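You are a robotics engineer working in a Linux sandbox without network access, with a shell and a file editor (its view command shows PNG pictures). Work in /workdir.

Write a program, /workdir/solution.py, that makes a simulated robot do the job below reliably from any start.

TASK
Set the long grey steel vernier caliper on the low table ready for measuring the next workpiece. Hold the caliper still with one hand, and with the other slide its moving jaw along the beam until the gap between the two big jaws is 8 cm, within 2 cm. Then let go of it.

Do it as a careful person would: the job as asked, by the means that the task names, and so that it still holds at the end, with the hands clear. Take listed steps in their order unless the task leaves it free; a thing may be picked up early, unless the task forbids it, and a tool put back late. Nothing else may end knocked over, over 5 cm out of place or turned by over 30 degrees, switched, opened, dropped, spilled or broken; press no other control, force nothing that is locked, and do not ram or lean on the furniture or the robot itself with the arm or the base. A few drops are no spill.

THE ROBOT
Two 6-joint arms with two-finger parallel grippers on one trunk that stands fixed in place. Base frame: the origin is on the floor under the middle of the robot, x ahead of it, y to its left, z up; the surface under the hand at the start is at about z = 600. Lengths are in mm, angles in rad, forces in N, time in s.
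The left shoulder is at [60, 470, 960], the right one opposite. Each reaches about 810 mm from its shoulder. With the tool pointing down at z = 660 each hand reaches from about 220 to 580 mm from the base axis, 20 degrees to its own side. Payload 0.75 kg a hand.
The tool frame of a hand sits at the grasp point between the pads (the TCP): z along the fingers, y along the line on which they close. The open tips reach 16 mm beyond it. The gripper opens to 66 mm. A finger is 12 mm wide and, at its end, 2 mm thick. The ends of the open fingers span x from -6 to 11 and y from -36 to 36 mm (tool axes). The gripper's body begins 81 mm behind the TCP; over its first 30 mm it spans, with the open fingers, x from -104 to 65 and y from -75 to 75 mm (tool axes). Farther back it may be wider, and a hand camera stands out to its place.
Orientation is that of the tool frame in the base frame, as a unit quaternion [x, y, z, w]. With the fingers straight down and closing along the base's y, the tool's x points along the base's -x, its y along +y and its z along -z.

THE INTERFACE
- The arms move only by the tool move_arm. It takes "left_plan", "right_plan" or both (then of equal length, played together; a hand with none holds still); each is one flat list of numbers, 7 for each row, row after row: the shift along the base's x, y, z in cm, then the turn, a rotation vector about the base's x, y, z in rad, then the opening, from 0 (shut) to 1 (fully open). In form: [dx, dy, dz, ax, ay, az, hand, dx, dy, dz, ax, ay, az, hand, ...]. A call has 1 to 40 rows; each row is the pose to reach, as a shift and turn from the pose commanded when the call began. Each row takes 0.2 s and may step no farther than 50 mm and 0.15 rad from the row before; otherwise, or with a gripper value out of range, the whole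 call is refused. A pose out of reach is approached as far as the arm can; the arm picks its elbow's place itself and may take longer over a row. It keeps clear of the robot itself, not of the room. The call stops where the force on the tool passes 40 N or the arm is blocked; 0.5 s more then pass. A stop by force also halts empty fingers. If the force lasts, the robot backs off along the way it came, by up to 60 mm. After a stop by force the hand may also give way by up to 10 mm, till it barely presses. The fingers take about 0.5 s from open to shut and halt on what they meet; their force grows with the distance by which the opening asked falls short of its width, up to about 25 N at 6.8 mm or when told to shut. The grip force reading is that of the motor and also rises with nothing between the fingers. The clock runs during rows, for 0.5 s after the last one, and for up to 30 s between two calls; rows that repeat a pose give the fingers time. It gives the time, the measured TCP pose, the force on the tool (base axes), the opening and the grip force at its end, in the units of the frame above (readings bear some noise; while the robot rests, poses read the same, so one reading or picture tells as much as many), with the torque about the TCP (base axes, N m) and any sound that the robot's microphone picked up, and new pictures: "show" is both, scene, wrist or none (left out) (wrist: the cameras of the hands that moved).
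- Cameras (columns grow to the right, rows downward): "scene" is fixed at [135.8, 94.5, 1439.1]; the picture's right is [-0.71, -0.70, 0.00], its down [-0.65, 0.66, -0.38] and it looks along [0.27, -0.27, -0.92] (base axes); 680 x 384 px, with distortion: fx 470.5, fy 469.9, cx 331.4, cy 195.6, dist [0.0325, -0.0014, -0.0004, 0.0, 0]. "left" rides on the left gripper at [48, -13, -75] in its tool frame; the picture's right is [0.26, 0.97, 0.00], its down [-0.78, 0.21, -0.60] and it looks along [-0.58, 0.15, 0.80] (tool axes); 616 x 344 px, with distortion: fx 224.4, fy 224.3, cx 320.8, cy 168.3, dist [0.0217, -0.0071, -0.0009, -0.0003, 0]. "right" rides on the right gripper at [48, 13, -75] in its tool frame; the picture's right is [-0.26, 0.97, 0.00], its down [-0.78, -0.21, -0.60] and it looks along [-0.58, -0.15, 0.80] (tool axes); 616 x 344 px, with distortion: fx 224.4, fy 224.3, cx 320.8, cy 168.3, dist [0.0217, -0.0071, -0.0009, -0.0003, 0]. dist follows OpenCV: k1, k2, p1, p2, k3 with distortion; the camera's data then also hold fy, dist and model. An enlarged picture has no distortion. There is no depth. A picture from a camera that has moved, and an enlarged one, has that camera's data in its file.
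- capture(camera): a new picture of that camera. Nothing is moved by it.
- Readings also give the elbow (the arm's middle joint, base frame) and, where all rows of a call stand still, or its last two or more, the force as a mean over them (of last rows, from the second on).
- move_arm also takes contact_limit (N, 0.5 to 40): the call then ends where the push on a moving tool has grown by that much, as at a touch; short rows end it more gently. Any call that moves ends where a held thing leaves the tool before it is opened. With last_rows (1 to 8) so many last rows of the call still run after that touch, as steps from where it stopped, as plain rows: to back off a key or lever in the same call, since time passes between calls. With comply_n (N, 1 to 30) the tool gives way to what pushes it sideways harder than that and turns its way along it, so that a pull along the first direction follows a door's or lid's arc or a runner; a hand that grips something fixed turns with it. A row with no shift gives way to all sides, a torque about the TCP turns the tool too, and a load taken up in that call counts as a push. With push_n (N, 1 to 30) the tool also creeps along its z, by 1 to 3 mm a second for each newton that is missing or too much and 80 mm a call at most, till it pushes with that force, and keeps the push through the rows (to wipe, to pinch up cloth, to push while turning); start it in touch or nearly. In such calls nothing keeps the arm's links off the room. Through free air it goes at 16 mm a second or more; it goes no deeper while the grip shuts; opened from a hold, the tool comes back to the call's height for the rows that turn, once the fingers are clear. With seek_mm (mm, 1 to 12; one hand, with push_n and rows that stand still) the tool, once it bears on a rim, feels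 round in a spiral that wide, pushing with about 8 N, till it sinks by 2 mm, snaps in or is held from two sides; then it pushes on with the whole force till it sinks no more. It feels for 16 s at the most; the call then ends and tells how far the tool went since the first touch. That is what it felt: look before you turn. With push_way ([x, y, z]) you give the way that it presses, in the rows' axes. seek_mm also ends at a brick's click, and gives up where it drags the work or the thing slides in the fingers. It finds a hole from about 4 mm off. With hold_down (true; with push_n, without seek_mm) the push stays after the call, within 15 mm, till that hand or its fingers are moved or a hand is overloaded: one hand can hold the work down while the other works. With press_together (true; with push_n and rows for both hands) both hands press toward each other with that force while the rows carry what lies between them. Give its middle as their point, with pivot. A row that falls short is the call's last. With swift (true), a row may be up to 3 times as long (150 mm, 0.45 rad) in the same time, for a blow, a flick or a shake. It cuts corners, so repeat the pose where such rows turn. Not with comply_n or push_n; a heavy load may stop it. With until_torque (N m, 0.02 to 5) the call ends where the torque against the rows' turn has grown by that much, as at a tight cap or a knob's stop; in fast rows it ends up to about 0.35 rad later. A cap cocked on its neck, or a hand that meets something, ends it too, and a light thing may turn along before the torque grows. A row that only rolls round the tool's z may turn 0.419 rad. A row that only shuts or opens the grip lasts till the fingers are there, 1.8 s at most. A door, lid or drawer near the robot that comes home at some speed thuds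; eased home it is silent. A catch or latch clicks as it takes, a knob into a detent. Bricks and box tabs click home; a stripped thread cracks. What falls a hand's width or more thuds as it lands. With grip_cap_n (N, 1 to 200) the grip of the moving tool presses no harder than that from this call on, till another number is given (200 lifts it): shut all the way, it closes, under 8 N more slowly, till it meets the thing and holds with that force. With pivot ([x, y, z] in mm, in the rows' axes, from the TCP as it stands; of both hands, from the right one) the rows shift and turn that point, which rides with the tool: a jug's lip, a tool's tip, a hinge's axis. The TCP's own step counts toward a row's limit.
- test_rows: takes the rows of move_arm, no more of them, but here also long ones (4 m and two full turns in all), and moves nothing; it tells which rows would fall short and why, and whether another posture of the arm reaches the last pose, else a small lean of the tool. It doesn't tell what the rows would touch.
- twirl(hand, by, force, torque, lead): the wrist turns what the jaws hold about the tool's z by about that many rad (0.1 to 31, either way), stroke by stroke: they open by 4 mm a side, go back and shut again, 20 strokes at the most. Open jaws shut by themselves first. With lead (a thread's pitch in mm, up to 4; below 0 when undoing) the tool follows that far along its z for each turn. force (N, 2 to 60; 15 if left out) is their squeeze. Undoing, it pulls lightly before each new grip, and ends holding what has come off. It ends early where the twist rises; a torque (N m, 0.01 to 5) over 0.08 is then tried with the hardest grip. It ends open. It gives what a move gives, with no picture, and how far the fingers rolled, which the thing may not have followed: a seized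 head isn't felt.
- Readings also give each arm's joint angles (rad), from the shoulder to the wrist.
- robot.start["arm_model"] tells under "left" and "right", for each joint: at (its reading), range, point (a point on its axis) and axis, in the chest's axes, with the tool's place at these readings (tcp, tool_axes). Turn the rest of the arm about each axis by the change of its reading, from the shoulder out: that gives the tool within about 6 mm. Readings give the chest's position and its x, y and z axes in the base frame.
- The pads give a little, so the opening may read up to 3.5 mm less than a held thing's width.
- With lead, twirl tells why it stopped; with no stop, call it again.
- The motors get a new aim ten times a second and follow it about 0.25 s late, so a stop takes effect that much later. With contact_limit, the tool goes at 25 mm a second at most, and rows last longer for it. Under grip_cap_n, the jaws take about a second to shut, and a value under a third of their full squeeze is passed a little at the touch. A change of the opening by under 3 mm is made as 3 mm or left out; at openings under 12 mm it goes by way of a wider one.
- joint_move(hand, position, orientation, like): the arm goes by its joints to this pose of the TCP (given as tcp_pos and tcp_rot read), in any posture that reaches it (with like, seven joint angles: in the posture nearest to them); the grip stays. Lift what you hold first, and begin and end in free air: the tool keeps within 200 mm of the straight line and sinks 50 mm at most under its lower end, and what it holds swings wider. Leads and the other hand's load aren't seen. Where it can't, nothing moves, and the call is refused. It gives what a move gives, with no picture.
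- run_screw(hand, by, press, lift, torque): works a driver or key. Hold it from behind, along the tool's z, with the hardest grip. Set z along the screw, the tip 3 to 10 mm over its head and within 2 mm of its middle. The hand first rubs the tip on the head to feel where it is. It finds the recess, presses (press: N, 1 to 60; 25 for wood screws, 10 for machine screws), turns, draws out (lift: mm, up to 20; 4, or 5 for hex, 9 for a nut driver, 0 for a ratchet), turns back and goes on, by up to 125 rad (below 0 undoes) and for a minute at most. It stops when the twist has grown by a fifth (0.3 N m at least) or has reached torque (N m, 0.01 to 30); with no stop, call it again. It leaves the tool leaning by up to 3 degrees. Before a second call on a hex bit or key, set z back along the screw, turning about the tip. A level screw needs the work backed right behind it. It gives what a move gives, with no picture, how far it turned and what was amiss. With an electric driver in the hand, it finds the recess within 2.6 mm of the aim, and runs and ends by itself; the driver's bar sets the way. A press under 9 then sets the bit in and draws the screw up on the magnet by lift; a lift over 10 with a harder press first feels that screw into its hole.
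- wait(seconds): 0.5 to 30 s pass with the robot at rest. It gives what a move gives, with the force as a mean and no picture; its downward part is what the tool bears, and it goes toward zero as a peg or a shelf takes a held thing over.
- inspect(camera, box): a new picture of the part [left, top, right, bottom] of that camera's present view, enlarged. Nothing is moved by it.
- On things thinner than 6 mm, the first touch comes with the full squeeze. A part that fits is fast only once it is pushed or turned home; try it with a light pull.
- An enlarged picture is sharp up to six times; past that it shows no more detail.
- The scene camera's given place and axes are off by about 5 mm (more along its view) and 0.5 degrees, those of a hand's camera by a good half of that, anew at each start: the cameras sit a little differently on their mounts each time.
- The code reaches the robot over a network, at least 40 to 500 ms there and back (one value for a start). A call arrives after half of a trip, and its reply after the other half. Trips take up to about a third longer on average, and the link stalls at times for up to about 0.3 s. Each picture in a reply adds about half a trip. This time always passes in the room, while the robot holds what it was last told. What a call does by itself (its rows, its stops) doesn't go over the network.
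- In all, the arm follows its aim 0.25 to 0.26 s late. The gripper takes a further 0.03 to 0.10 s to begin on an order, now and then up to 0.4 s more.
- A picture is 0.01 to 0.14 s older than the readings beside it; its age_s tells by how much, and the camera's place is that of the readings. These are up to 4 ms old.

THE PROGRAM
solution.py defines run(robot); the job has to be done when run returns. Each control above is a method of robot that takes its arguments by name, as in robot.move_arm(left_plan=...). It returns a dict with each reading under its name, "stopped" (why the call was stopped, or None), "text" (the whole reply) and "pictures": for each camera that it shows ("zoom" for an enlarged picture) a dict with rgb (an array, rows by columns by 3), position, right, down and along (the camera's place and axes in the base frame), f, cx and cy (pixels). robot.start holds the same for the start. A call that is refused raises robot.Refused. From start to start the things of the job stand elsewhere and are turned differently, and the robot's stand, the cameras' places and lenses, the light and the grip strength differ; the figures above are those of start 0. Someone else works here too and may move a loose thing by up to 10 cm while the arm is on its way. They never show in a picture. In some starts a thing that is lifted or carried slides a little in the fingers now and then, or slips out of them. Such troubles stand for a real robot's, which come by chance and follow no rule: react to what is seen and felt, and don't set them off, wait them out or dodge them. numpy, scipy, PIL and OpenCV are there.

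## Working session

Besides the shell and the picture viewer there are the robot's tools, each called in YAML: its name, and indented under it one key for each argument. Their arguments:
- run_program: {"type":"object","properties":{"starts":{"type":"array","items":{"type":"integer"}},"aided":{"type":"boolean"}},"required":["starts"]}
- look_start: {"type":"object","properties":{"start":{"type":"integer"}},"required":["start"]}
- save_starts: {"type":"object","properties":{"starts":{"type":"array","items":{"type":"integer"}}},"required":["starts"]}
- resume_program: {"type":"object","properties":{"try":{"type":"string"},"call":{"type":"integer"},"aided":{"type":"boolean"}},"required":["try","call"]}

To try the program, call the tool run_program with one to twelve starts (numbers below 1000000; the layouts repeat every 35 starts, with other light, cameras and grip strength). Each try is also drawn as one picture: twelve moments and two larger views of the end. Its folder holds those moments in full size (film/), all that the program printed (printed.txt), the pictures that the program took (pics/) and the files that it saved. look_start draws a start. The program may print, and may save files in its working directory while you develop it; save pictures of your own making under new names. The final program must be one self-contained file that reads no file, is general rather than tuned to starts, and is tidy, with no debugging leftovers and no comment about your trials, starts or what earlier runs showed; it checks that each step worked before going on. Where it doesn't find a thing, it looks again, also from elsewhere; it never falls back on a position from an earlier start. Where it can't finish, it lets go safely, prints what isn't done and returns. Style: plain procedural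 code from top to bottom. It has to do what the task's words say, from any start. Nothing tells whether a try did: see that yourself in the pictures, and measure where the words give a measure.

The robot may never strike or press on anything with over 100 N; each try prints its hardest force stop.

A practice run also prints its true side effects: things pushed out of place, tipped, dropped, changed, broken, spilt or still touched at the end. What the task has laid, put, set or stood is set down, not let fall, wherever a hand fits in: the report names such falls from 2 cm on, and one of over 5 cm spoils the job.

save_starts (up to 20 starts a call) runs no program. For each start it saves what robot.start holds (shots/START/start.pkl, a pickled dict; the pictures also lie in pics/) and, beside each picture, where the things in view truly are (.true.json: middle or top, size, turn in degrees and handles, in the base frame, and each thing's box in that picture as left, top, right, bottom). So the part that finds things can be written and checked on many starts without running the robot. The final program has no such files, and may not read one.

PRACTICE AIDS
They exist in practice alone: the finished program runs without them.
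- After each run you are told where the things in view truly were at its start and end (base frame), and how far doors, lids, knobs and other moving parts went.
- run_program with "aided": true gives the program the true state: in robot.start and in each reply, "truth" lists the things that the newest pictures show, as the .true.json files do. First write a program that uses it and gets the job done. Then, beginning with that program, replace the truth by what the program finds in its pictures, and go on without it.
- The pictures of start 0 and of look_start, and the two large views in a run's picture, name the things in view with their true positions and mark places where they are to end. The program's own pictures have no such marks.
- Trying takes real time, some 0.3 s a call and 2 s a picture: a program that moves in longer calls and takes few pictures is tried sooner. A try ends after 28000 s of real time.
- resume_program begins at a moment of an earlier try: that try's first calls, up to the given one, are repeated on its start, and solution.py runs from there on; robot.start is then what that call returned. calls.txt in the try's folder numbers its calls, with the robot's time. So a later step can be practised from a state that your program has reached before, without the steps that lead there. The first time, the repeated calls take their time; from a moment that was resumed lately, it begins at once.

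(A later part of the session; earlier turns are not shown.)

View /workdir/dev/a.png

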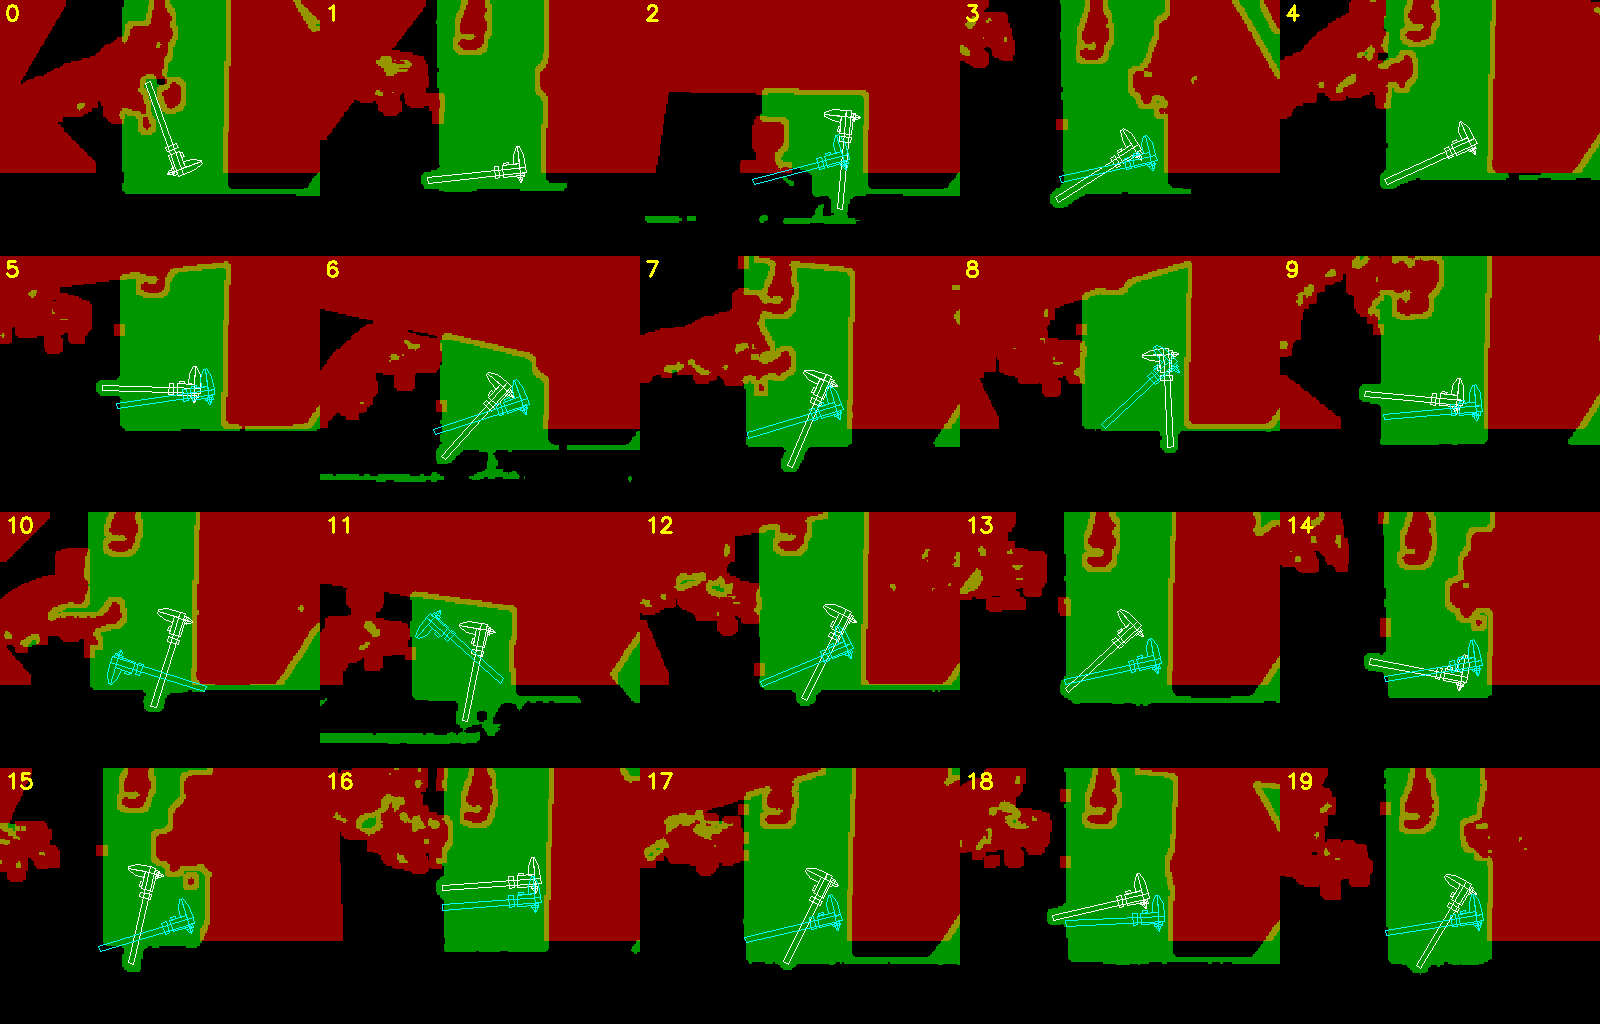

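```bash
cd /workdir; wc dev/src.py; cat dev/src.py | sed -n 1,330p
```

```text
  638  4573 33428 dev/src.py
"""Open a vernier caliper to 8 cm: one hand holds the beam, the other draws the slider along it.

Lengths are in mm. The caliper's frame has its origin under the head end of the beam, u along the
beam toward the tail and v to the left of that. A place is (x, y, yaw) of this frame on the table.
"""
from collections import namedtuple
from itertools import product
import pickle  # dbg

import cv2
import numpy as np
from scipy.ndimage import gaussian_filter1d, map_coordinates
from scipy.spatial.transform import Rotation

GOAL_GAP, GAP_SLACK = 80.0, 10.0
TABLE_Z = 600.0
UP = np.array([0.0, 0.0, 1.0])
LOG = []  # dbg


def dbg(*a):  # dbg
    print('   ', *[np.round(x, 1) if isinstance(x, (np.ndarray, float)) else x for x in a])  # dbg
def dbg_fit(f):  # dbg
    return None if f is None else (f.origin.round(1).tolist(), np.degrees(Rotation.from_matrix(f.axes).as_euler('ZXY')).round(1).tolist(), 'gap %.1f match %.2f n %d' % (f.gap, f.match, f.count))  # dbg
def dbg_truth(r):  # dbg
    T = {t['name']: t for t in r.get('truth', [])}  # dbg
    c = T.get('long vernier caliper')  # dbg
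    if c:  # dbg
        a = np.radians(c['yaw'])  # dbg
        return 'TRUE', (np.array(c['centre'][:2]) - 154 * np.array([np.cos(a), np.sin(a)]) + 19.3 * np.array([-np.sin(a), np.cos(a)])).round().tolist(), c['yaw'], 'tilt', c['tilt'], c['foot_top_z'], T.get('long vernier caliper slider', {}).get('now')  # dbg
    return ''  # dbg
def box(u0, u1, v0, v1):
    return [(u0, v0), (u1, v0), (u1, v1), (u0, v1)]


# The shut caliper: outline, bottom and top of each part, and whether it rides on the slider.
PARTS = [
    (box(0, 308, -8.6, 8.6), 2, 7, 0),                                             # beam
    ([(0, -8.6), (2.3, -49.5), (14, -75.3), (19, -75.3), (19, -8.6)], 0, 7, 0),    # fixed big jaw
    (box(7.5, 19, 8.6, 21), 1, 5, 0),
    ([(19, 21), (26.5, 21), (25.3, 27.5), (20.5, 36), (19, 36)], 1, 4, 0),         # fixed small jaw
    (box(19, 73, -21.5, 14.7), 0, 6, 1),                                           # slider
    ([(19, -21.5), (19, -75.3), (24, -75.3), (35.8, -49.5), (38, -21.5)], 1, 6, 1),  # moving big jaw
    (box(19, 31, 14.7, 20.7), 1, 6, 1),
    ([(11.7, 15.5), (19, 15.5), (19, 37), (18, 37), (13.2, 27.5)], 4, 6, 1),       # moving small jaw
    (box(52, 68, -29, -21.5), 2, 6, 1),                                            # thumb pad
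    (box(84.3, 99, -21.3, 14.7), 0, 6, 1),                                         # rear block
]
MIDDLE_U, TAIL_U, BEAM_WIDTH = 154.0, 289.0, 17.2
BLOCK_U, BLOCK_V, BLOCK_WIDTH = 91.6, -3.3, 36.0    # the slider is held here, clear of the lock screw

# The robot: links, joint limits, the shelf that carries the arms, and a hand as balls (x, y, z, radius).
SHOULDER = {'left': np.array([60.0, 470.0, 960.0]), 'right': np.array([60.0, -470.0, 960.0])}
UPPER_ARM, FOREARM, WRIST_TO_TCP, TCP_TO_TIP, FULL_OPENING = 305.9, 300.0, 199.8, 16.0, 66.0
LOWEST_UPPER_ARM, ROLL_LIMIT = 0.152, 3.05
SHELF_X, SHELF_Z, SHELF_HALF = 185.0, 865.0, 15.0
HAND_BALLS = np.array([(0, 20, -5, 14), (0, -20, -5, 14), (0, 28, -45, 24), (0, -28, -45, 24),
                       (0, 52, -92, 27), (0, -52, -92, 27), (0, 20, -95, 30), (0, -20, -95, 30),
                       (48, 0, -78, 22), (-76, 0, -108, 34), (-40, 0, -120, 25), (0, 0, -130, 36),
                       (0, 0, -165, 36), (0, 0, -200, 38)], float)
FOREARM_BALLS = np.array([(40, 38), (80, 38), (120, 34), (170, 28), (220, 28), (270, 34)], float)
RADII = np.r_[HAND_BALLS[:, 3], FOREARM_BALLS[:, 1]]
FINGER = np.array([(-9, -3, 18), (9, -3, 18), (9, 5, 18), (-9, 5, 18), (-20, -1, -55), (22, 0, -55),
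                   (22, 45, -50), (-25, 45, -55), (22, 22, -25)], float)
HOVER = 55.0

Fit = namedtuple('Fit', 'origin axes gap match count')
Grip = namedtuple('Grip', 'hand u v width pitch roll flip')


class Setback(Exception):
    """A step did not work out; the hands let go and the job is taken up from a fresh look."""


# ---------------------------------------------------------------- geometry of the arms

def turn(axis, angle):
    """Rotation matrices about x, y or z (0, 1, 2), for one angle or an array of them."""
    angle = np.asarray(angle, float)
    i, j = (axis + 1) % 3, (axis + 2) % 3
    m = np.zeros(angle.shape + (3, 3))
    m[..., axis, axis] = 1
    m[..., i, i] = m[..., j, j] = np.cos(angle)
    m[..., j, i], m[..., i, j] = np.sin(angle), -np.sin(angle)
    return m


def wrap(angle):
    return (angle + np.pi) % (2 * np.pi) - np.pi


def turn_between(start, end):
    return Rotation.from_matrix(end @ start.T).as_rotvec()


def arm_angles(hand, pos, axes):
    """Heading, slopes of upper arm and forearm, and the three wrist angles of a tool pose."""
    x, y, z = np.moveaxis(pos - WRIST_TO_TCP * axes[..., 2] - SHOULDER[hand], -1, 0)
    heading, out = np.arctan2(y, x), np.hypot(x, y)
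    far = np.hypot(out, z)
    bend = np.arccos(np.clip((UPPER_ARM ** 2 + far ** 2 - FOREARM ** 2) / (2 * UPPER_ARM * far), -1, 1))
    upper = np.arctan2(z, out) + bend
    fore = np.arctan2(z - UPPER_ARM * np.sin(upper), out - UPPER_ARM * np.cos(upper))
    a = turn(1, fore) @ turn(2, -heading) @ axes
    return np.stack([heading, upper, fore, np.arctan2(a[..., 1, 2], -a[..., 2, 2]),
                     np.arccos(np.clip(a[..., 0, 2], -1, 1)), np.arctan2(a[..., 0, 1], -a[..., 0, 0])], -1)


def tool_pose(hand, q):
    upper, fore = turn(2, q[0]) @ turn(1, -q[1]), turn(2, q[0]) @ turn(1, -q[2])
    axes = fore @ turn(0, q[3]) @ turn(1, q[4]) @ turn(0, q[5]) @ turn(1, np.pi / 2)
    return SHOULDER[hand] + UPPER_ARM * upper[:, 0] + FOREARM * fore[:, 0] + WRIST_TO_TCP * axes[:, 2], axes


def arm_balls(hand, pos, axes):
    q = arm_angles(hand, pos, axes)
    along = (turn(2, q[..., 0]) @ turn(1, -q[..., 2]))[..., None, :, 0]
    balls = pos[..., None, :] + HAND_BALLS[:, :3] @ axes.swapaxes(-1, -2)
    return np.concatenate([balls, balls[..., -1:, :] - FOREARM_BALLS[:, :1] * along], -2)


def room(hand, pos, axes):
    """About how many mm a tool pose lies within the arm's reach, joint limits and the shelf."""
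    q, balls = arm_angles(hand, pos, axes), arm_balls(hand, pos, axes)
    x, y, z = np.moveaxis(pos - WRIST_TO_TCP * axes[..., 2] - SHOULDER[hand], -1, 0)
    drop = z - UPPER_ARM * np.sin(LOWEST_UPPER_ARM)
    reach = UPPER_ARM * np.cos(LOWEST_UPPER_ARM) + np.sqrt(np.maximum(FOREARM ** 2 - drop ** 2, 0))
    shelf = np.hypot(np.maximum(balls[..., 0] - SHELF_X, 0),
                     np.maximum(np.abs(balls[..., 2] - SHELF_Z) - SHELF_HALF, 0)) - RADII
    return np.min([reach - np.hypot(x, y), shelf.min(-1) + 10, 100 * (ROLL_LIMIT - np.abs(q[..., 5])),
                   100 * (q[..., 4] - 0.1), 100 * (2.2 - np.abs(q[..., 3]))], 0)


def frame(place):
    return np.concatenate([place[..., :2], place[..., 2:] * 0 + TABLE_Z], -1), turn(2, place[..., 2])


def place_of(fit):
    return np.r_[fit.origin[:2], np.arctan2(fit.axes[1, 0], fit.axes[0, 0])]


def grip_pose(origin, axes, grip, lift=0.0):
    """The tool pose of a grip across the beam, with the fingertips `lift` above the table."""
    facing = np.diag([-1.0, 1, -1] if grip.flip else [1.0, -1, -1])
    tool = axes @ turn(0, grip.roll) @ turn(1, grip.pitch) @ facing
    lean = np.sin(grip.pitch)
    tip = origin + axes @ [grip.u - 6 * lean, grip.v, 6 * abs(lean)] + lift * UP
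    return tip - TCP_TO_TIP * tool[..., 2], tool


def grip_room(place, grip):
    return np.minimum(*[room(grip.hand, *grip_pose(*frame(place), grip, lift)) for lift in (0, HOVER)])


# ---------------------------------------------------------------- seeing the caliper

def outline(gap, step):
    """Rows of u, v, outward normal, bottom, top and 'rides on the slider' round the silhouette."""
    shapes = [np.float32(shape) + np.float32([gap * rides, 0]) for shape, _, _, rides in PARTS]
    rows = []
    for shape, (_, bottom, top, rides) in zip(shapes, PARTS):
        for a, b in zip(shape, np.roll(shape, -1, 0)):
            length = np.linalg.norm(b - a)
            normal = np.array([b[1] - a[1], a[0] - b[0]]) / length
            count = int((length - 2) // step) + 1 if length > 4 else 0
            for s in (np.arange(count) - (count - 1) / 2) * step + length / 2:
                p = a + (b - a) * s / length
                beside = [tuple(map(float, p + d * normal)) for d in (1, 4.5)]
                if all(cv2.pointPolygonTest(other, q, False) < 0 for other in shapes for q in beside):
                    rows.append([*p, *normal, bottom, top, rides])
    return np.array(rows)


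def project(pic, points):
    d = points - pic['position']
    depth = np.maximum(d @ pic['along'], 1.0)
    x, y = d @ pic['right'] / depth, d @ pic['down'] / depth
    if 'dist' in pic:
        k1, k2, p1, p2, k3 = pic['dist']
        r = np.minimum(x * x + y * y, 4.0)
        gain = 1 + r * (k1 + r * (k2 + r * k3))
        x, y = x * gain + 2 * p1 * x * y + p2 * (r + 2 * x * x), y * gain + p1 * (r + 2 * y * y) + 2 * p2 * x * y
    return np.stack([pic['cx'] + pic['f'] * x, pic['cy'] + pic.get('fy', pic['f']) * y], -1)


def read_picture(pic, fingers=None):
    """Adds `warmth` (low on steel, high on table and floor) and `clear` (not behind the fingers)."""
    logs = np.log(cv2.GaussianBlur(pic['rgb'].astype(np.float32), (0, 0), 0.7) + 6)
    clear = np.zeros(logs.shape[:2], np.float32)
    clear[2:-2, 2:-2] = 1
    if fingers is not None:
        pos, axes, width = fingers
        for side in (-1, 1):
            corners = project(pic, pos + ((FINGER + [0, width / 2, 0]) * [1, side, 1]) @ axes.T)
            cv2.fillConvexPoly(clear, cv2.convexHull(corners.astype(np.int32)), 0)
    return dict(pic, warmth=logs[..., 0] - logs[..., 2], clear=clear)


def from_above(pic, image, xs, ys, z):
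    """An image of that picture, resampled on a level grid: rows go along y, columns along x."""
    grid = np.stack([*np.meshgrid(xs, ys), np.full((len(ys), len(xs)), z)], -1)
    return cv2.remap(image, project(pic, grid).astype(np.float32), None, cv2.INTER_LINEAR)


def search(pic, points, centre, span, yaws, cell):
    """Scores the outline at each yaw with its middle within `span` of `centre`; best places first."""
    pad, half = int(180 / cell), int(span / cell)
    steps = np.arange(-half - pad, half + pad + 1) * cell
    grid = (centre[0] + steps, centre[1] + steps, TABLE_Z + 4)
    clear = cv2.erode(from_above(pic, pic['clear'], *grid), np.ones((3, 3)))
    gy, gx = np.gradient(cv2.GaussianBlur(from_above(pic, pic['warmth'], *grid), (0, 0), 1.0))
    gx, gy = [cv2.GaussianBlur(g * clear / np.sqrt(gx * gx + gy * gy + 0.04 ** 2), (0, 0), 1.0) for g in (gx, gy)]
    size, found = 2 * half + 1, []
    for yaw in yaws:
        t = turn(2, yaw)[:2, :2]
        cells = np.rint((points[:, :2] - [MIDDLE_U, 0]) @ t.T / cell).astype(int) + pad
        score = np.zeros((size, size), np.float32)
        for (i, j), (nx, ny) in zip(cells, np.float32(points[:, 2:4] @ t.T)):
            score += nx * gx[j:j + size, i:i + size] + ny * gy[j:j + size, i:i + size]
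        j, i = np.unravel_index(score.argmax(), score.shape)
        found.append((score[j, i], np.r_[centre[:2] + steps[[i + pad, j + pad]] - MIDDLE_U * t[:, 0], yaw]))
    return [place for _, place in sorted(found, key=lambda item: -item[0])]


def find_edges(pic, origin, axes, points, span):
    """For each outline point: its place and normal, and the offset and height of the colour step."""
    normals = points[:, 2:4] @ axes[:, :2].T
    places = origin + points[:, :2] @ axes[:, :2].T
    side_shows = ((pic['position'] - places) * normals).sum(1) > 0
    places = places + np.where(side_shows, points[:, 4], points[:, 5])[:, None] * axes[:, 2]
    offsets = np.arange(-span - 2, span + 2.01, 0.25)
    pixels = project(pic, places[:, None] + offsets[:, None] * normals[:, None])
    at = [pixels[..., 1], pixels[..., 0]]
    clear = map_coordinates(pic['clear'], at, order=0) > 0
    profile = gaussian_filter1d(map_coordinates(pic['warmth'], at, order=1, mode='nearest'), 2.0, axis=1)
    slope = np.gradient(profile, axis=1) * clear * np.exp(-0.5 * (offsets / (1.2 * span)) ** 2)
    best, rows = 8 + slope[:, 8:-8].argmax(1), np.arange(len(points))
    height = profile[rows, best + 7] - profile[rows, best - 7]
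    return places, normals, offsets[best], height, clear[:, np.abs(offsets) <= 2].all(1)


def refine(pic, origin, axes, gap, tilt):
    """Fits pose and gap to the picture's edges. `tilt` is how far the camera may be off, in rad."""
    prior = np.array([20, 20, 2, tilt, tilt, 0.2, 2]) ** -2.0
    total, points, first_gap = np.zeros(7), outline(gap, 2.0), gap
    for span in (9, 6, 4, 3, 2, 2):
        moved = points + np.outer(points[:, 6], np.eye(7)[0] * (gap - first_gap))
        places, normals, offset, height, seen = find_edges(pic, origin, axes, moved, span)
        if seen.sum() < 25:
            return Fit(origin, axes, gap, 0.0, 0)
        sight = np.cross(np.cross(axes[:, 2], normals), places + offset[:, None] * normals - pic['position'])
        sight /= np.linalg.norm(sight, axis=1)[:, None]
        miss = (sight * (pic['position'] - places)).sum(1)
        centre = places[seen].mean(0)
        jac = np.c_[sight, np.cross(places - centre, sight), sight @ axes[:, 0] * points[:, 6]]
        step = np.zeros(7)
        for _ in range(6):
            weight = seen * np.clip(height / 0.2, 0, 1) ** 2 / (1 + (4 * (miss - jac @ step) / span) ** 2) ** 2
            step = np.linalg.solve(jac.T @ (jac * weight[:, None]) + np.diag(prior),
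                                   jac.T @ (weight * miss) - prior * total)
        t = Rotation.from_rotvec(step[3:6]).as_matrix()
        origin, axes, gap = centre + t @ (origin - centre) + step[:3], t @ axes, max(gap + step[6], 0.0)
        total += step
    good = seen & (height > 0.1) & (np.abs(offset) < 1.6)
    return Fit(origin, axes, gap, good.sum() / seen.sum(), int(good.sum()))


def likely_gap(pic, origin, axes):
    points = outline(0, 2.0)
    points = points[(points[:, 6] == 1) & (points[:, 0] > 19.5)]
    scores = []
    for gap in range(0, 201, 2):
        _, _, offset, height, seen = find_edges(pic, origin + gap * axes[:, 0], axes, points, 3)
        scores.append((seen * np.clip(height, 0, 0.25) * (1 - np.abs(offset) / 5)).sum())
    return 2.0 * np.argmax(scores)


def find_anywhere(pic, tilt):
    """The best fit on the whole table, whatever the gap."""
    points = outline(0, 3.0)
    places = search(pic, points[points[:, 6] == 0], np.array([380.0, 0.0]), 330, np.radians(range(0, 360, 2)), 3.0)
    tried, fits = [], []
    for place in places:
        if len(tried) < 4 and all(abs(wrap(place[2] - yaw)) > 0.15 for yaw in tried):
            tried.append(place[2])
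            fits.append(refine(pic, *frame(place), likely_gap(pic, *frame(place)), tilt))
    return max(fits, key=lambda fit: fit.count)


def bare_table(pic, fit):
    """A map, in 5 mm cells, of the table's free top (with the caliper's own place) and of what is in the way."""
    xs, ys = np.arange(0, 800, 5.0), np.arange(-500, 500, 5.0)
    logs = np.log(from_above(pic, cv2.GaussianBlur(np.float32(pic['rgb']), (0, 0), 2.0), xs, ys, TABLE_Z) + 2)
    warmth, redness = logs[..., 0] - logs[..., 2], logs[..., 0] + logs[..., 2] - 2 * logs[..., 1]
    own = np.zeros(warmth.shape, np.uint8)
    for shape, _, _, rides in PARTS:
        corners = fit.origin + (np.array(shape) + [fit.gap * rides, 0]) @ fit.axes[:, :2].T
        cv2.fillPoly(own, [np.rint((corners[:, :2] - [xs[0], ys[0]]) / 5).astype(np.int32)], 1)
    near = cv2.dilate(own, np.ones((7, 7))) > 0
    head = np.hypot(*np.meshgrid(xs - fit.origin[0], ys - fit.origin[1])) < 100
    table = head & ~near & (cv2.dilate(own, np.ones((11, 11))) > 0)
    warm = warmth > (np.median(warmth[table]) + np.median(warmth[own > 0])) / 2
    redness -= np.median(redness[table])
    top = cv2.medianBlur(np.uint8(warm & (redness > -0.07) & (redness < 0.25) | near), 5) > 0
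    taken = ~top & (redness > -0.07) & (xs > 270)
    return top, cv2.dilate(np.uint8(taken), np.ones((7, 7))) > 0


# ---------------------------------------------------------------- planning

def lies_well(places, gap, table):
    """Whether the caliper rests safely on the table there, clear of other things."""
    top, taken = table

    def looked_up(image, points):
        origin, axes = frame(places)
        spots = origin[..., None, :2] + np.array(points, float) @ axes[..., :2, :2].swapaxes(-1, -2)
        return map_coordinates(np.uint8(image), [spots[..., 1] / 5 + 100, spots[..., 0] / 5], order=0) > 0

    bearing = [(10, 20), (10, -50), (90, 25), (90, -25), (150 + gap / 3, 0)]
    rim = [(u, v) for u in (0, 30 + gap) for v in (35, 0, -40, -75)] + [(u, 0) for u in range(60, 310, 40)]
    return looked_up(top, bearing).all(-1) & ~looked_up(taken, rim).any(-1)


def distance(place, other):
    """How far apart two places are: the middle's shift, with a degree of turn counted as 1.7 mm."""
    middles = [p[..., :2] + MIDDLE_U * turn(2, p[..., 2])[..., :2, 0] for p in (place, other)]
    return np.hypot(np.linalg.norm(middles[0] - middles[1], axis=-1), 100 * wrap(place[..., 2] - other[..., 2]))
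```

```bash
cd /workdir; sed -n '331,800p' dev/src.py; cat dev/t2.py
```

```text
def between(place, other, share):
    yaw = place[..., 2] + share * wrap(other[..., 2] - place[..., 2])
    middles = [p[..., :2] + MIDDLE_U * turn(2, p[..., 2])[..., :2, 0] for p in (place, other)]
    middle = middles[0] + share * (middles[1] - middles[0])
    return np.concatenate([middle - MIDDLE_U * turn(2, yaw)[..., :2, 0], yaw[..., None]], -1)


def places_around(place, shifts, turns):
    offsets = np.array(list(product(shifts, shifts, np.radians(turns))))
    yaw = place[2] + offsets[:, 2]
    middle = place[:2] + MIDDLE_U * turn(2, place[2])[:2, 0] + offsets[:, :2]
    return np.c_[middle - MIDDLE_U * turn(2, yaw)[:, :2, 0], yaw]


def grips(hand, u, v, width, pitches, rolls, flips):
    return [Grip(hand, u, v, width, *rest) for rest in product(np.radians(pitches), np.radians(rolls), flips)]


def awkwardness(grip):
    return 30 * grip.pitch ** 2 + 1.8 * grip.width * (grip.roll * 4.0) ** 2


def plan_job(places, gap, need):
    """For each place: the best pair of holding and sliding grips, and its merit (-inf if there is none)."""
    merit, pairs = np.full(len(places), -np.inf), np.empty(len(places), object)
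    for slider, holder in (('right', 'left'), ('left', 'right')):
        slides = []
        for grip in grips(slider, BLOCK_U + gap, BLOCK_V, BLOCK_WIDTH, (-30, -20, -10, 0), (-4, 0, 4), (0,)):
            spare = np.minimum(grip_room(places, grip), grip_room(places, grip._replace(u=BLOCK_U + GOAL_GAP)))
            slides.append((grip, spare))
        open_to = np.flatnonzero(np.max([spare for _, spare in slides], 0) >= need)
        for hold in grips(holder, TAIL_U, 0, BEAM_WIDTH, (-10, 0, 10, 20, 30), (-7, 0, 7), (0, 1)):
            hold_spare = np.zeros(len(places))
            hold_spare[open_to] = grip_room(places[open_to], hold)
            for slide, slide_spare in slides:
                spare = np.minimum(hold_spare, slide_spare)
                value = np.minimum(spare, need + 20) - awkwardness(hold) - awkwardness(slide)
                better = np.flatnonzero((spare >= need) & (value > merit))
                if len(better):
                    better = better[hands_apart(places[better], hold, slide) >= 20]
                    merit[better] = value[better]
                    for i in better:
                        pairs[i] = (hold, slide)
    return merit, pairs


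def hands_apart(places, hold, slide):
    """The least distance between the two arms, with the slider at its farthest."""
    slide = slide._replace(u=max(slide.u, BLOCK_U + GOAL_GAP))
    holding = arm_balls(hold.hand, *grip_pose(*frame(places), hold))
    least = []
    for lift in (0, HOVER):
        sliding = arm_balls(slide.hand, *grip_pose(*frame(places), slide, lift))
        gaps = np.linalg.norm(holding[..., None, :] - sliding[..., None, :, :], axis=-1) - RADII[:, None] - RADII
        least.append(gaps.min((-1, -2)))
    return np.minimum(*least)


def plan_shift(place, gap, goals, merit, table, need):
    """The grip on the bare beam and the goal that serve best for drawing the caliper over the table."""
    spots = [u for u in range(45, 290, 20) if u > gap + 120 or u < gap - 10]
    choices = [grip for hand in SHOULDER for u in spots
               for grip in grips(hand, u, 0, BEAM_WIDTH, (-25, -12, 0, 12, 25), (-10, -5, 0, 5, 10), (0, 1))]
    choices = [(min(spare, need + 15) - awkwardness(grip) - 0.06 * abs(grip.u - 110) - 8 * grip.flip, spare, grip)
               for grip in choices for spare in [grip_room(place, grip)] if spare >= need]
    for share in (1.0, 0.66, 0.33):
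        merit = np.where(lies_well(between(place, goals, share), gap, table), merit, -np.inf)
    order = np.argsort(-merit)[:min(300, np.isfinite(merit).sum())]
    best = (-np.inf, None, None)
    for value, spare, grip in sorted(choices, key=lambda choice: -choice[0])[:150] if len(order) else []:
        way = np.array([between(place, goals[order], share) for share in (0.25, 0.5, 0.75, 1.0)])
        spares = grip_room(way, grip).min(0)
        rolls = arm_angles(grip.hand, *grip_pose(*frame(way), grip))[..., 5]
        first_roll = arm_angles(grip.hand, *grip_pose(*frame(place), grip))[5]
        unbroken = np.abs(np.diff(rolls, axis=0, prepend=first_roll)).max(0) < np.pi
        total = value + merit[order] + 0.5 * np.minimum(spares - need - 15, 0)
        total = np.where((spares >= need) & unbroken, total, -np.inf)
        if total.max() > best[0]:
            best = (total.max(), grip, goals[order[total.argmax()]])
    return best[1:]


# ---------------------------------------------------------------- moving

def pose(state, hand):
    return np.array(state[hand + '_tcp_pos']), Rotation.from_quat(state[hand + '_tcp_rot']).as_matrix()


def play(robot, state, plans, **options):
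    """Runs the rows of one hand or both and keeps the readings in `state`."""
    reply = robot.move_arm(**{hand + '_plan': np.ravel(rows).tolist() for hand, rows in plans.items()}, **options)
    state.update(reply)
    for hand in plans:  # dbg
        dbg(' ', reply['t'], hand, 'd', np.array(plans[hand][-1][:3]) * 10, np.degrees(plans[hand][-1][3:6]), '->', pose(reply, hand)[0], 'F', reply[hand + '_ft_force'], 'w', reply[hand + '_width'], dbg_truth(reply), *[k + ': ' + str(v) for k, v in reply.items() if 'reach' in k or 'left the' in k], reply['stopped'] or '')  # dbg
    if reply['stopped']:
        raise Setback('a move was stopped: %s' % reply['stopped'])


def nudge(robot, state, hand, shift, opening, spin=(0, 0, 0), pace=10.0):
    count = int(max(np.linalg.norm(shift) / pace, np.linalg.norm(spin) * 200 / pace)) + 1
    shares = np.minimum(np.arange(1, count + 2) / count, 1)
    play(robot, state, {hand: [[*(s * np.array(shift) / 10), *(s * np.array(spin)), opening] for s in shares]})


def travel(robot, state, goals, opening):
    """Takes hands through free air to the given arm angles, rolling the wrist early on."""
    starts = {hand: arm_angles(hand, *pose(state, hand)) for hand in goals}
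    count = int(max(np.abs(goals[hand] - starts[hand]) @ [16, 16, 12, 8, 8, 0] for hand in goals)) + 2
    count = max(count, *[int(abs(goals[hand][5] - starts[hand][5]) * 16) for hand in goals])
    count += count // 4
    shares = np.linspace(0, 1, count + 1)[:, None] * [1, 1, 1, 1, 1, 1.4]
    paths = {hand: [tool_pose(hand, q) for q in starts[hand] + np.minimum(shares, 1) * (goals[hand] - starts[hand])]
             for hand in goals}
    for first in range(0, count, 38):
        plans = {}
        for hand, path in paths.items():
            (pos, axes), ahead = path[first], path[first + 1:first + 39]
            plans[hand] = [[*(p - pos) / 10, *turn_between(axes, a), opening] for p, a in ahead + ahead[-1:]]
        play(robot, state, plans)


def steer(robot, state, hand, pos, axes, opening, tries, pace=10.0):
    """Corrects the soft arm by its readings until the tool is at the pose; returns the miss."""
    for _ in range(tries):
        at, facing = pose(state, hand)
        spin = turn_between(facing, axes)
        if np.linalg.norm((pos - at) * [1, 1, 0.5]) < 2 and np.linalg.norm(spin) < 0.02:
            break
        nudge(robot, state, hand, pos - at, opening, spin, pace)
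    return np.linalg.norm(pos - pose(state, hand)[0])


def stand_back(robot, state):
    """Lets go, lifts the hands and takes them out to the sides."""
    for hand in sorted(SHOULDER, key=lambda hand: -state[hand + '_width']):
        height = pose(state, hand)[0][2] - TCP_TO_TIP - TABLE_Z
        if height < HOVER - 15:
            opening = min(state[hand + '_width'] + 22, FULL_OPENING) / FULL_OPENING
            nudge(robot, state, hand, (0, 0, 0), opening)
            nudge(robot, state, hand, (HOVER + 15 - height) * UP, opening, pace=15.0)
    goals = {}
    for hand, shoulder in SHOULDER.items():
        goals[hand] = arm_angles(hand, np.array([400.0, 0.8 * shoulder[1], 820.0]), turn(1, np.pi))
        goals[hand][5] = np.clip(arm_angles(hand, *pose(state, hand))[5], -2.6, 2.6)
    travel(robot, state, goals, 1.0)


# ---------------------------------------------------------------- the steps of the job

def hand_picture(robot, state, hand):
    reply = robot.capture(camera=hand)
    LOG.append((hand, reply['pictures'][hand], pose(state, hand), state[hand + '_width'], reply.get('truth')))  # dbg
    return read_picture(reply['pictures'][hand], (*pose(state, hand), state[hand + '_width']))


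def survey(robot, state):
    """Finds the caliper and the free table with the scene camera, or failing that with a hand's."""
    pic = read_picture(robot.capture(camera='scene')['pictures']['scene'])
    fit = find_anywhere(pic, 0.005)
    dbg('scene', dbg_fit(fit))  # dbg
    corners = project(pic, fit.origin + np.array(box(-25, 333, -100, 60)) @ fit.axes[:, :2].T)
    size = np.array(pic['rgb'].shape[1::-1])
    low, high = np.clip(corners.min(0), 0, size - 40), np.clip(corners.max(0), 40, size)
    reply = robot.inspect(camera='scene', box=[int(n) for n in (*low, *high)])
    fit = refine(read_picture(reply['pictures']['zoom']), fit.origin, fit.axes, fit.gap, 0.005)
    dbg('zoom', dbg_fit(fit), dbg_truth(reply))  # dbg
    if fit.match > 0.6:
        return fit, bare_table(pic, fit)
    raise Setback('the caliper was not found')


def sight(robot, state, grip, expected):
    """The caliper as the hand's own camera sees it, which takes out the arm's errors."""
    pic = hand_picture(robot, state, grip.hand)
    fit = refine(pic, expected.origin, expected.axes, expected.gap, 0.07)
    dbg('sight', dbg_fit(fit))  # dbg
    place = place_of(expected)
    middle = expected.origin + MIDDLE_U * expected.axes[:, 0]
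    if fit.match < 0.85:
        place = search(pic, outline(expected.gap, 3.0), middle, 30, place[2] + np.radians(range(-8, 9)), 2.0)[0]
        other = refine(pic, *frame(place), expected.gap, 0.07)
        dbg('search', dbg_fit(other))  # dbg
        fit = other if other.count > 1.1 * fit.count else fit
    LOG.append(('fit', grip, expected, fit))  # dbg
    if fit.match < 0.5:
        raise Setback('the caliper is not where it was seen')
    return fit


def aim(fit, grip):
    """The tool pose for a grip on the sighted caliper, eased toward the planned lean if reach is short."""
    yaw, roll, _ = Rotation.from_matrix(fit.axes).as_euler('ZXY')
    spot = fit.origin + fit.axes @ [grip.u, grip.v, 0]
    for share in (1.0, 0.6, 0.3, 0.0):
        axes = turn(2, yaw) @ turn(0, share * np.clip(roll, -0.1, 0.1))
        pos, tool = grip_pose(spot, axes, grip._replace(u=0, v=0))
        if room(grip.hand, pos, tool) > 6:
            return pos, tool
    raise Setback('the caliper is out of reach')


def holds(state, grip):
    return abs(state[grip.hand + '_width'] - grip.width) < 4.5 and state[grip.hand + '_finger_force'] > 8


def grasp(robot, state, grip, fit):
    """Comes down astride the caliper until the fingertips touch the table, and shuts. Returns the last sight."""
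    hand, opening = grip.hand, min(grip.width + 28, FULL_OPENING) / FULL_OPENING
    dbg('GRASP', hand, grip.u, np.degrees(grip[4:6]), grip.flip)  # dbg
    travel(robot, state, {hand: arm_angles(hand, *grip_pose(*frame(place_of(fit)), grip, HOVER))}, opening)
    fit = sight(robot, state, grip, fit)
    pos, axes = aim(fit, grip)
    for lift in (30, 20):
        steer(robot, state, hand, pos + lift * UP, axes, opening, 1)
    fit = sight(robot, state, grip, fit)
    pos, axes = aim(fit, grip)
    stalls = 0
    while stalls < 2 and pose(state, hand)[0][2] > pos[2] - 7:
        at, facing = pose(state, hand)
        gain = 0.8 if at[2] > pos[2] + 4 else 0.0
        nudge(robot, state, hand, [*gain * (pos - at)[:2], -3.5], opening, gain * turn_between(facing, axes))
        stalls = stalls + 1 if at[2] - pose(state, hand)[0][2] < 1.2 else 0
    fit = sight(robot, state, grip, fit)
    miss = fit.axes.T @ (pose(state, hand)[0] - aim(fit, grip)[0])
    dbg('miss', miss, np.degrees(fit.axes.T @ turn_between(aim(fit, grip)[1], pose(state, hand)[1])), 'stalls', stalls)  # dbg
    if abs(miss[0]) > (7 if grip.width == BLOCK_WIDTH else 12) or abs(miss[1]) > 9:
        raise Setback('the fingers did not come down astride the caliper')
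    play(robot, state, {hand: [[0] * 7] * 3})
    if not holds(state, grip):
        raise Setback('the grip missed')
    nudge(robot, state, hand, 10 * UP, 0)
    return fit


def carry(robot, state, grip, poses, others=()):
    """Takes the shut hand through poses just above the table, watching every grip."""
    for pos, axes in poses:
        steer(robot, state, grip.hand, pos, axes, 0, 1, pace=6.0)
        if not all(holds(state, g) for g in (grip, *others)):
            raise Setback('a grip was lost')


def shift(robot, state, grip, fit, goal):
    """Draws the caliper over the table to another place."""
    place = place_of(fit)
    grasp(robot, state, grip, fit)
    pos, axes = pose(state, grip.hand)
    origin, start = frame(place)
    count = int(distance(place, goal) / 20) + 1
    frames = [frame(between(place, goal, share)) for share in [*np.arange(1, count + 1) / count, 1]]
    carry(robot, state, grip, [(o + a @ start.T @ (pos - origin) + UP, a @ start.T @ axes) for o, a in frames])
    dbg('after', dbg_fit(refine(hand_picture(robot, state, grip.hand), *frame(goal), fit.gap, 0.07)), goal * [1, 1, 57.3])  # dbg


def set_gap(robot, state, hold, slide, fit):
    """Holds the beam by its tail and draws the slider to the wanted gap."""
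    grasp(robot, state, hold, fit)
    seen = grasp(robot, state, slide, fit)
    pos, axes = pose(state, slide.hand)
    anchor = pose(state, hold.hand)[0]
    along = turn(2, place_of(seen)[2])[:, 0]
    way = GOAL_GAP - fit.gap
    count = int(abs(way) / 20) + 1
    for share in [*np.arange(1, count + 1) / count, 1]:
        given = (pose(state, hold.hand)[0] - anchor) @ along
        carry(robot, state, slide, [(pos + (share * way + given) * along + UP, axes)], [hold])
    hand_picture(robot, state, slide.hand), robot.capture(camera='scene'), hand_picture(robot, state, hold.hand)  # dbg


def run(robot):
    state = dict(robot.start)
    home, touched, need, gap = None, False, 14.0, None
    for _ in range(12):
        try:
            stand_back(robot, state)
            fit, table = survey(robot, state)
            place, gap = place_of(fit), fit.gap
            home = home if touched else place
            if abs(gap - GOAL_GAP) > GAP_SLACK:
                merit, pairs = plan_job(place[None], gap, need)
                if pairs[0] is not None:
                    print('Setting the gap, now %.0f mm.' % gap)
                    set_gap(robot, state, *pairs[0], fit)
                else:
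                    goals = places_around(place, range(-150, 151, 15), range(-90, 91, 10))
                    goals = goals[lies_well(goals, gap, table)]
                    merit = plan_job(goals, gap, need + 8)[0] - 0.35 * distance(goals, home)
                    grip, goal = plan_shift(place, gap, goals, merit, table, need)
                    if grip is None:
                        raise Setback('no way to bring the caliper within reach of both hands')
                    print('Drawing the caliper to where both hands reach it.')
                    dbg('goal', goal * [1, 1, 57.3], 'dist', float(distance(place, goal)))  # dbg
                    shift(robot, state, grip, fit, goal)
                touched = True
            elif distance(place, home) > 20:
                goals = places_around(home, range(-60, 61, 10), range(-30, 31, 6))
                grip, goal = plan_shift(place, gap, goals, -distance(goals, home), table, need)
                if grip is None or distance(goal, home) > distance(place, home) - 12:
                    break
                print('Putting the caliper back in its place.')
                dbg('goal', goal * [1, 1, 57.3], 'dist', float(distance(place, goal)), 'left', float(distance(goal, home)))  # dbg
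                shift(robot, state, grip, fit, goal)
            else:
                break
        except Setback as trouble:
            print('Setback: %s.' % trouble)
    print('gap', gap, 'from home', distance(place, home))
    pickle.dump([tuple(tuple(x) if isinstance(x, (Fit, Grip)) else x for x in e) for e in LOG], open('log.pkl', 'wb'))  # dbg
from src import *
import json,time,sys
ims=[]
for y in (150,50,0):
    p=np.array([211.,y,616]); print(room('left',p,turn(1,np.pi)))
for i in range(20):
    s=pickle.load(open(f'../shots/{i}/start.pkl','rb')); pic=read_picture(s['pictures']['scene'])
    t=time.time()
    fit=find_anywhere(pic,0.005); table=bare_table(pic,fit); place=place_of(fit); gap=2
    t1=time.time()
    im=np.zeros(table[0].shape+(3,),np.uint8); im[...,1]=table[0]*150; im[...,2]=table[1]*150
    im=cv2.resize(im.transpose(1,0,2)[::-1,::-1],None,fx=1.6,fy=1.6,interpolation=0)
    need=14
    merit,pairs=plan_job(place[None],gap,need)
    G=lambda g:(g.hand[0],round(g.u),*np.degrees(g[4:6]).round().tolist(),g.flip)
    out=''
    def draw(pl,col):
        o,a=frame(pl)
        for sh,*_ in PARTS:
            c=o+np.array(sh)@a[:,:2].T
            cv2.polylines(im,[np.c_[(500-c[:,1])/5*1.6,(800-c[:,0])/5*1.6].astype(np.int32)],True,col,1)
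    draw(place,(255,255,255))
    if pairs[0] is not None: out=('static',[G(g) for g in pairs[0]],merit.round())
    else:
        goals = places_around(place, range(-150, 151, 15), range(-90, 91, 10))
        goals = goals[lies_well(goals, gap, table)]
        m,pr = plan_job(goals, gap, need + 8)
        grip, goal = plan_shift(place, gap, goals, m- 0.35 * distance(goals, place), table, need)
        if grip is None: out='NONE'
        else:
            draw(goal,(255,255,0))
            k=np.abs(goals-goal).sum(1).argmin()
            back = places_around(place, range(-60, 61, 10), range(-30, 31, 6))
            g2,b=plan_shift(goal,80,back,-distance(back,place),table,need)
            out=('shift',G(grip),round(float(distance(goal,place))),round(np.degrees(goal[2]-place[2])),[G(g) for g in pr[k]],'back',g2 and (G(g2),round(float(distance(b,place)))))
    print(i,round(fit.match,2),round(fit.gap),out,round(t1-t,1),round(time.time()-t1,1))
    cv2.putText(im,str(i),(5,20),0,0.7,(0,255,255),2); ims.append(im)
cv2.imwrite('a.png',np.vstack([np.hstack(ims[r:r+5]) for r in range(0,20,5)]))
```

```bash
cd /workdir; cp dev/src.py solution.py
```

```text
(no output)
```

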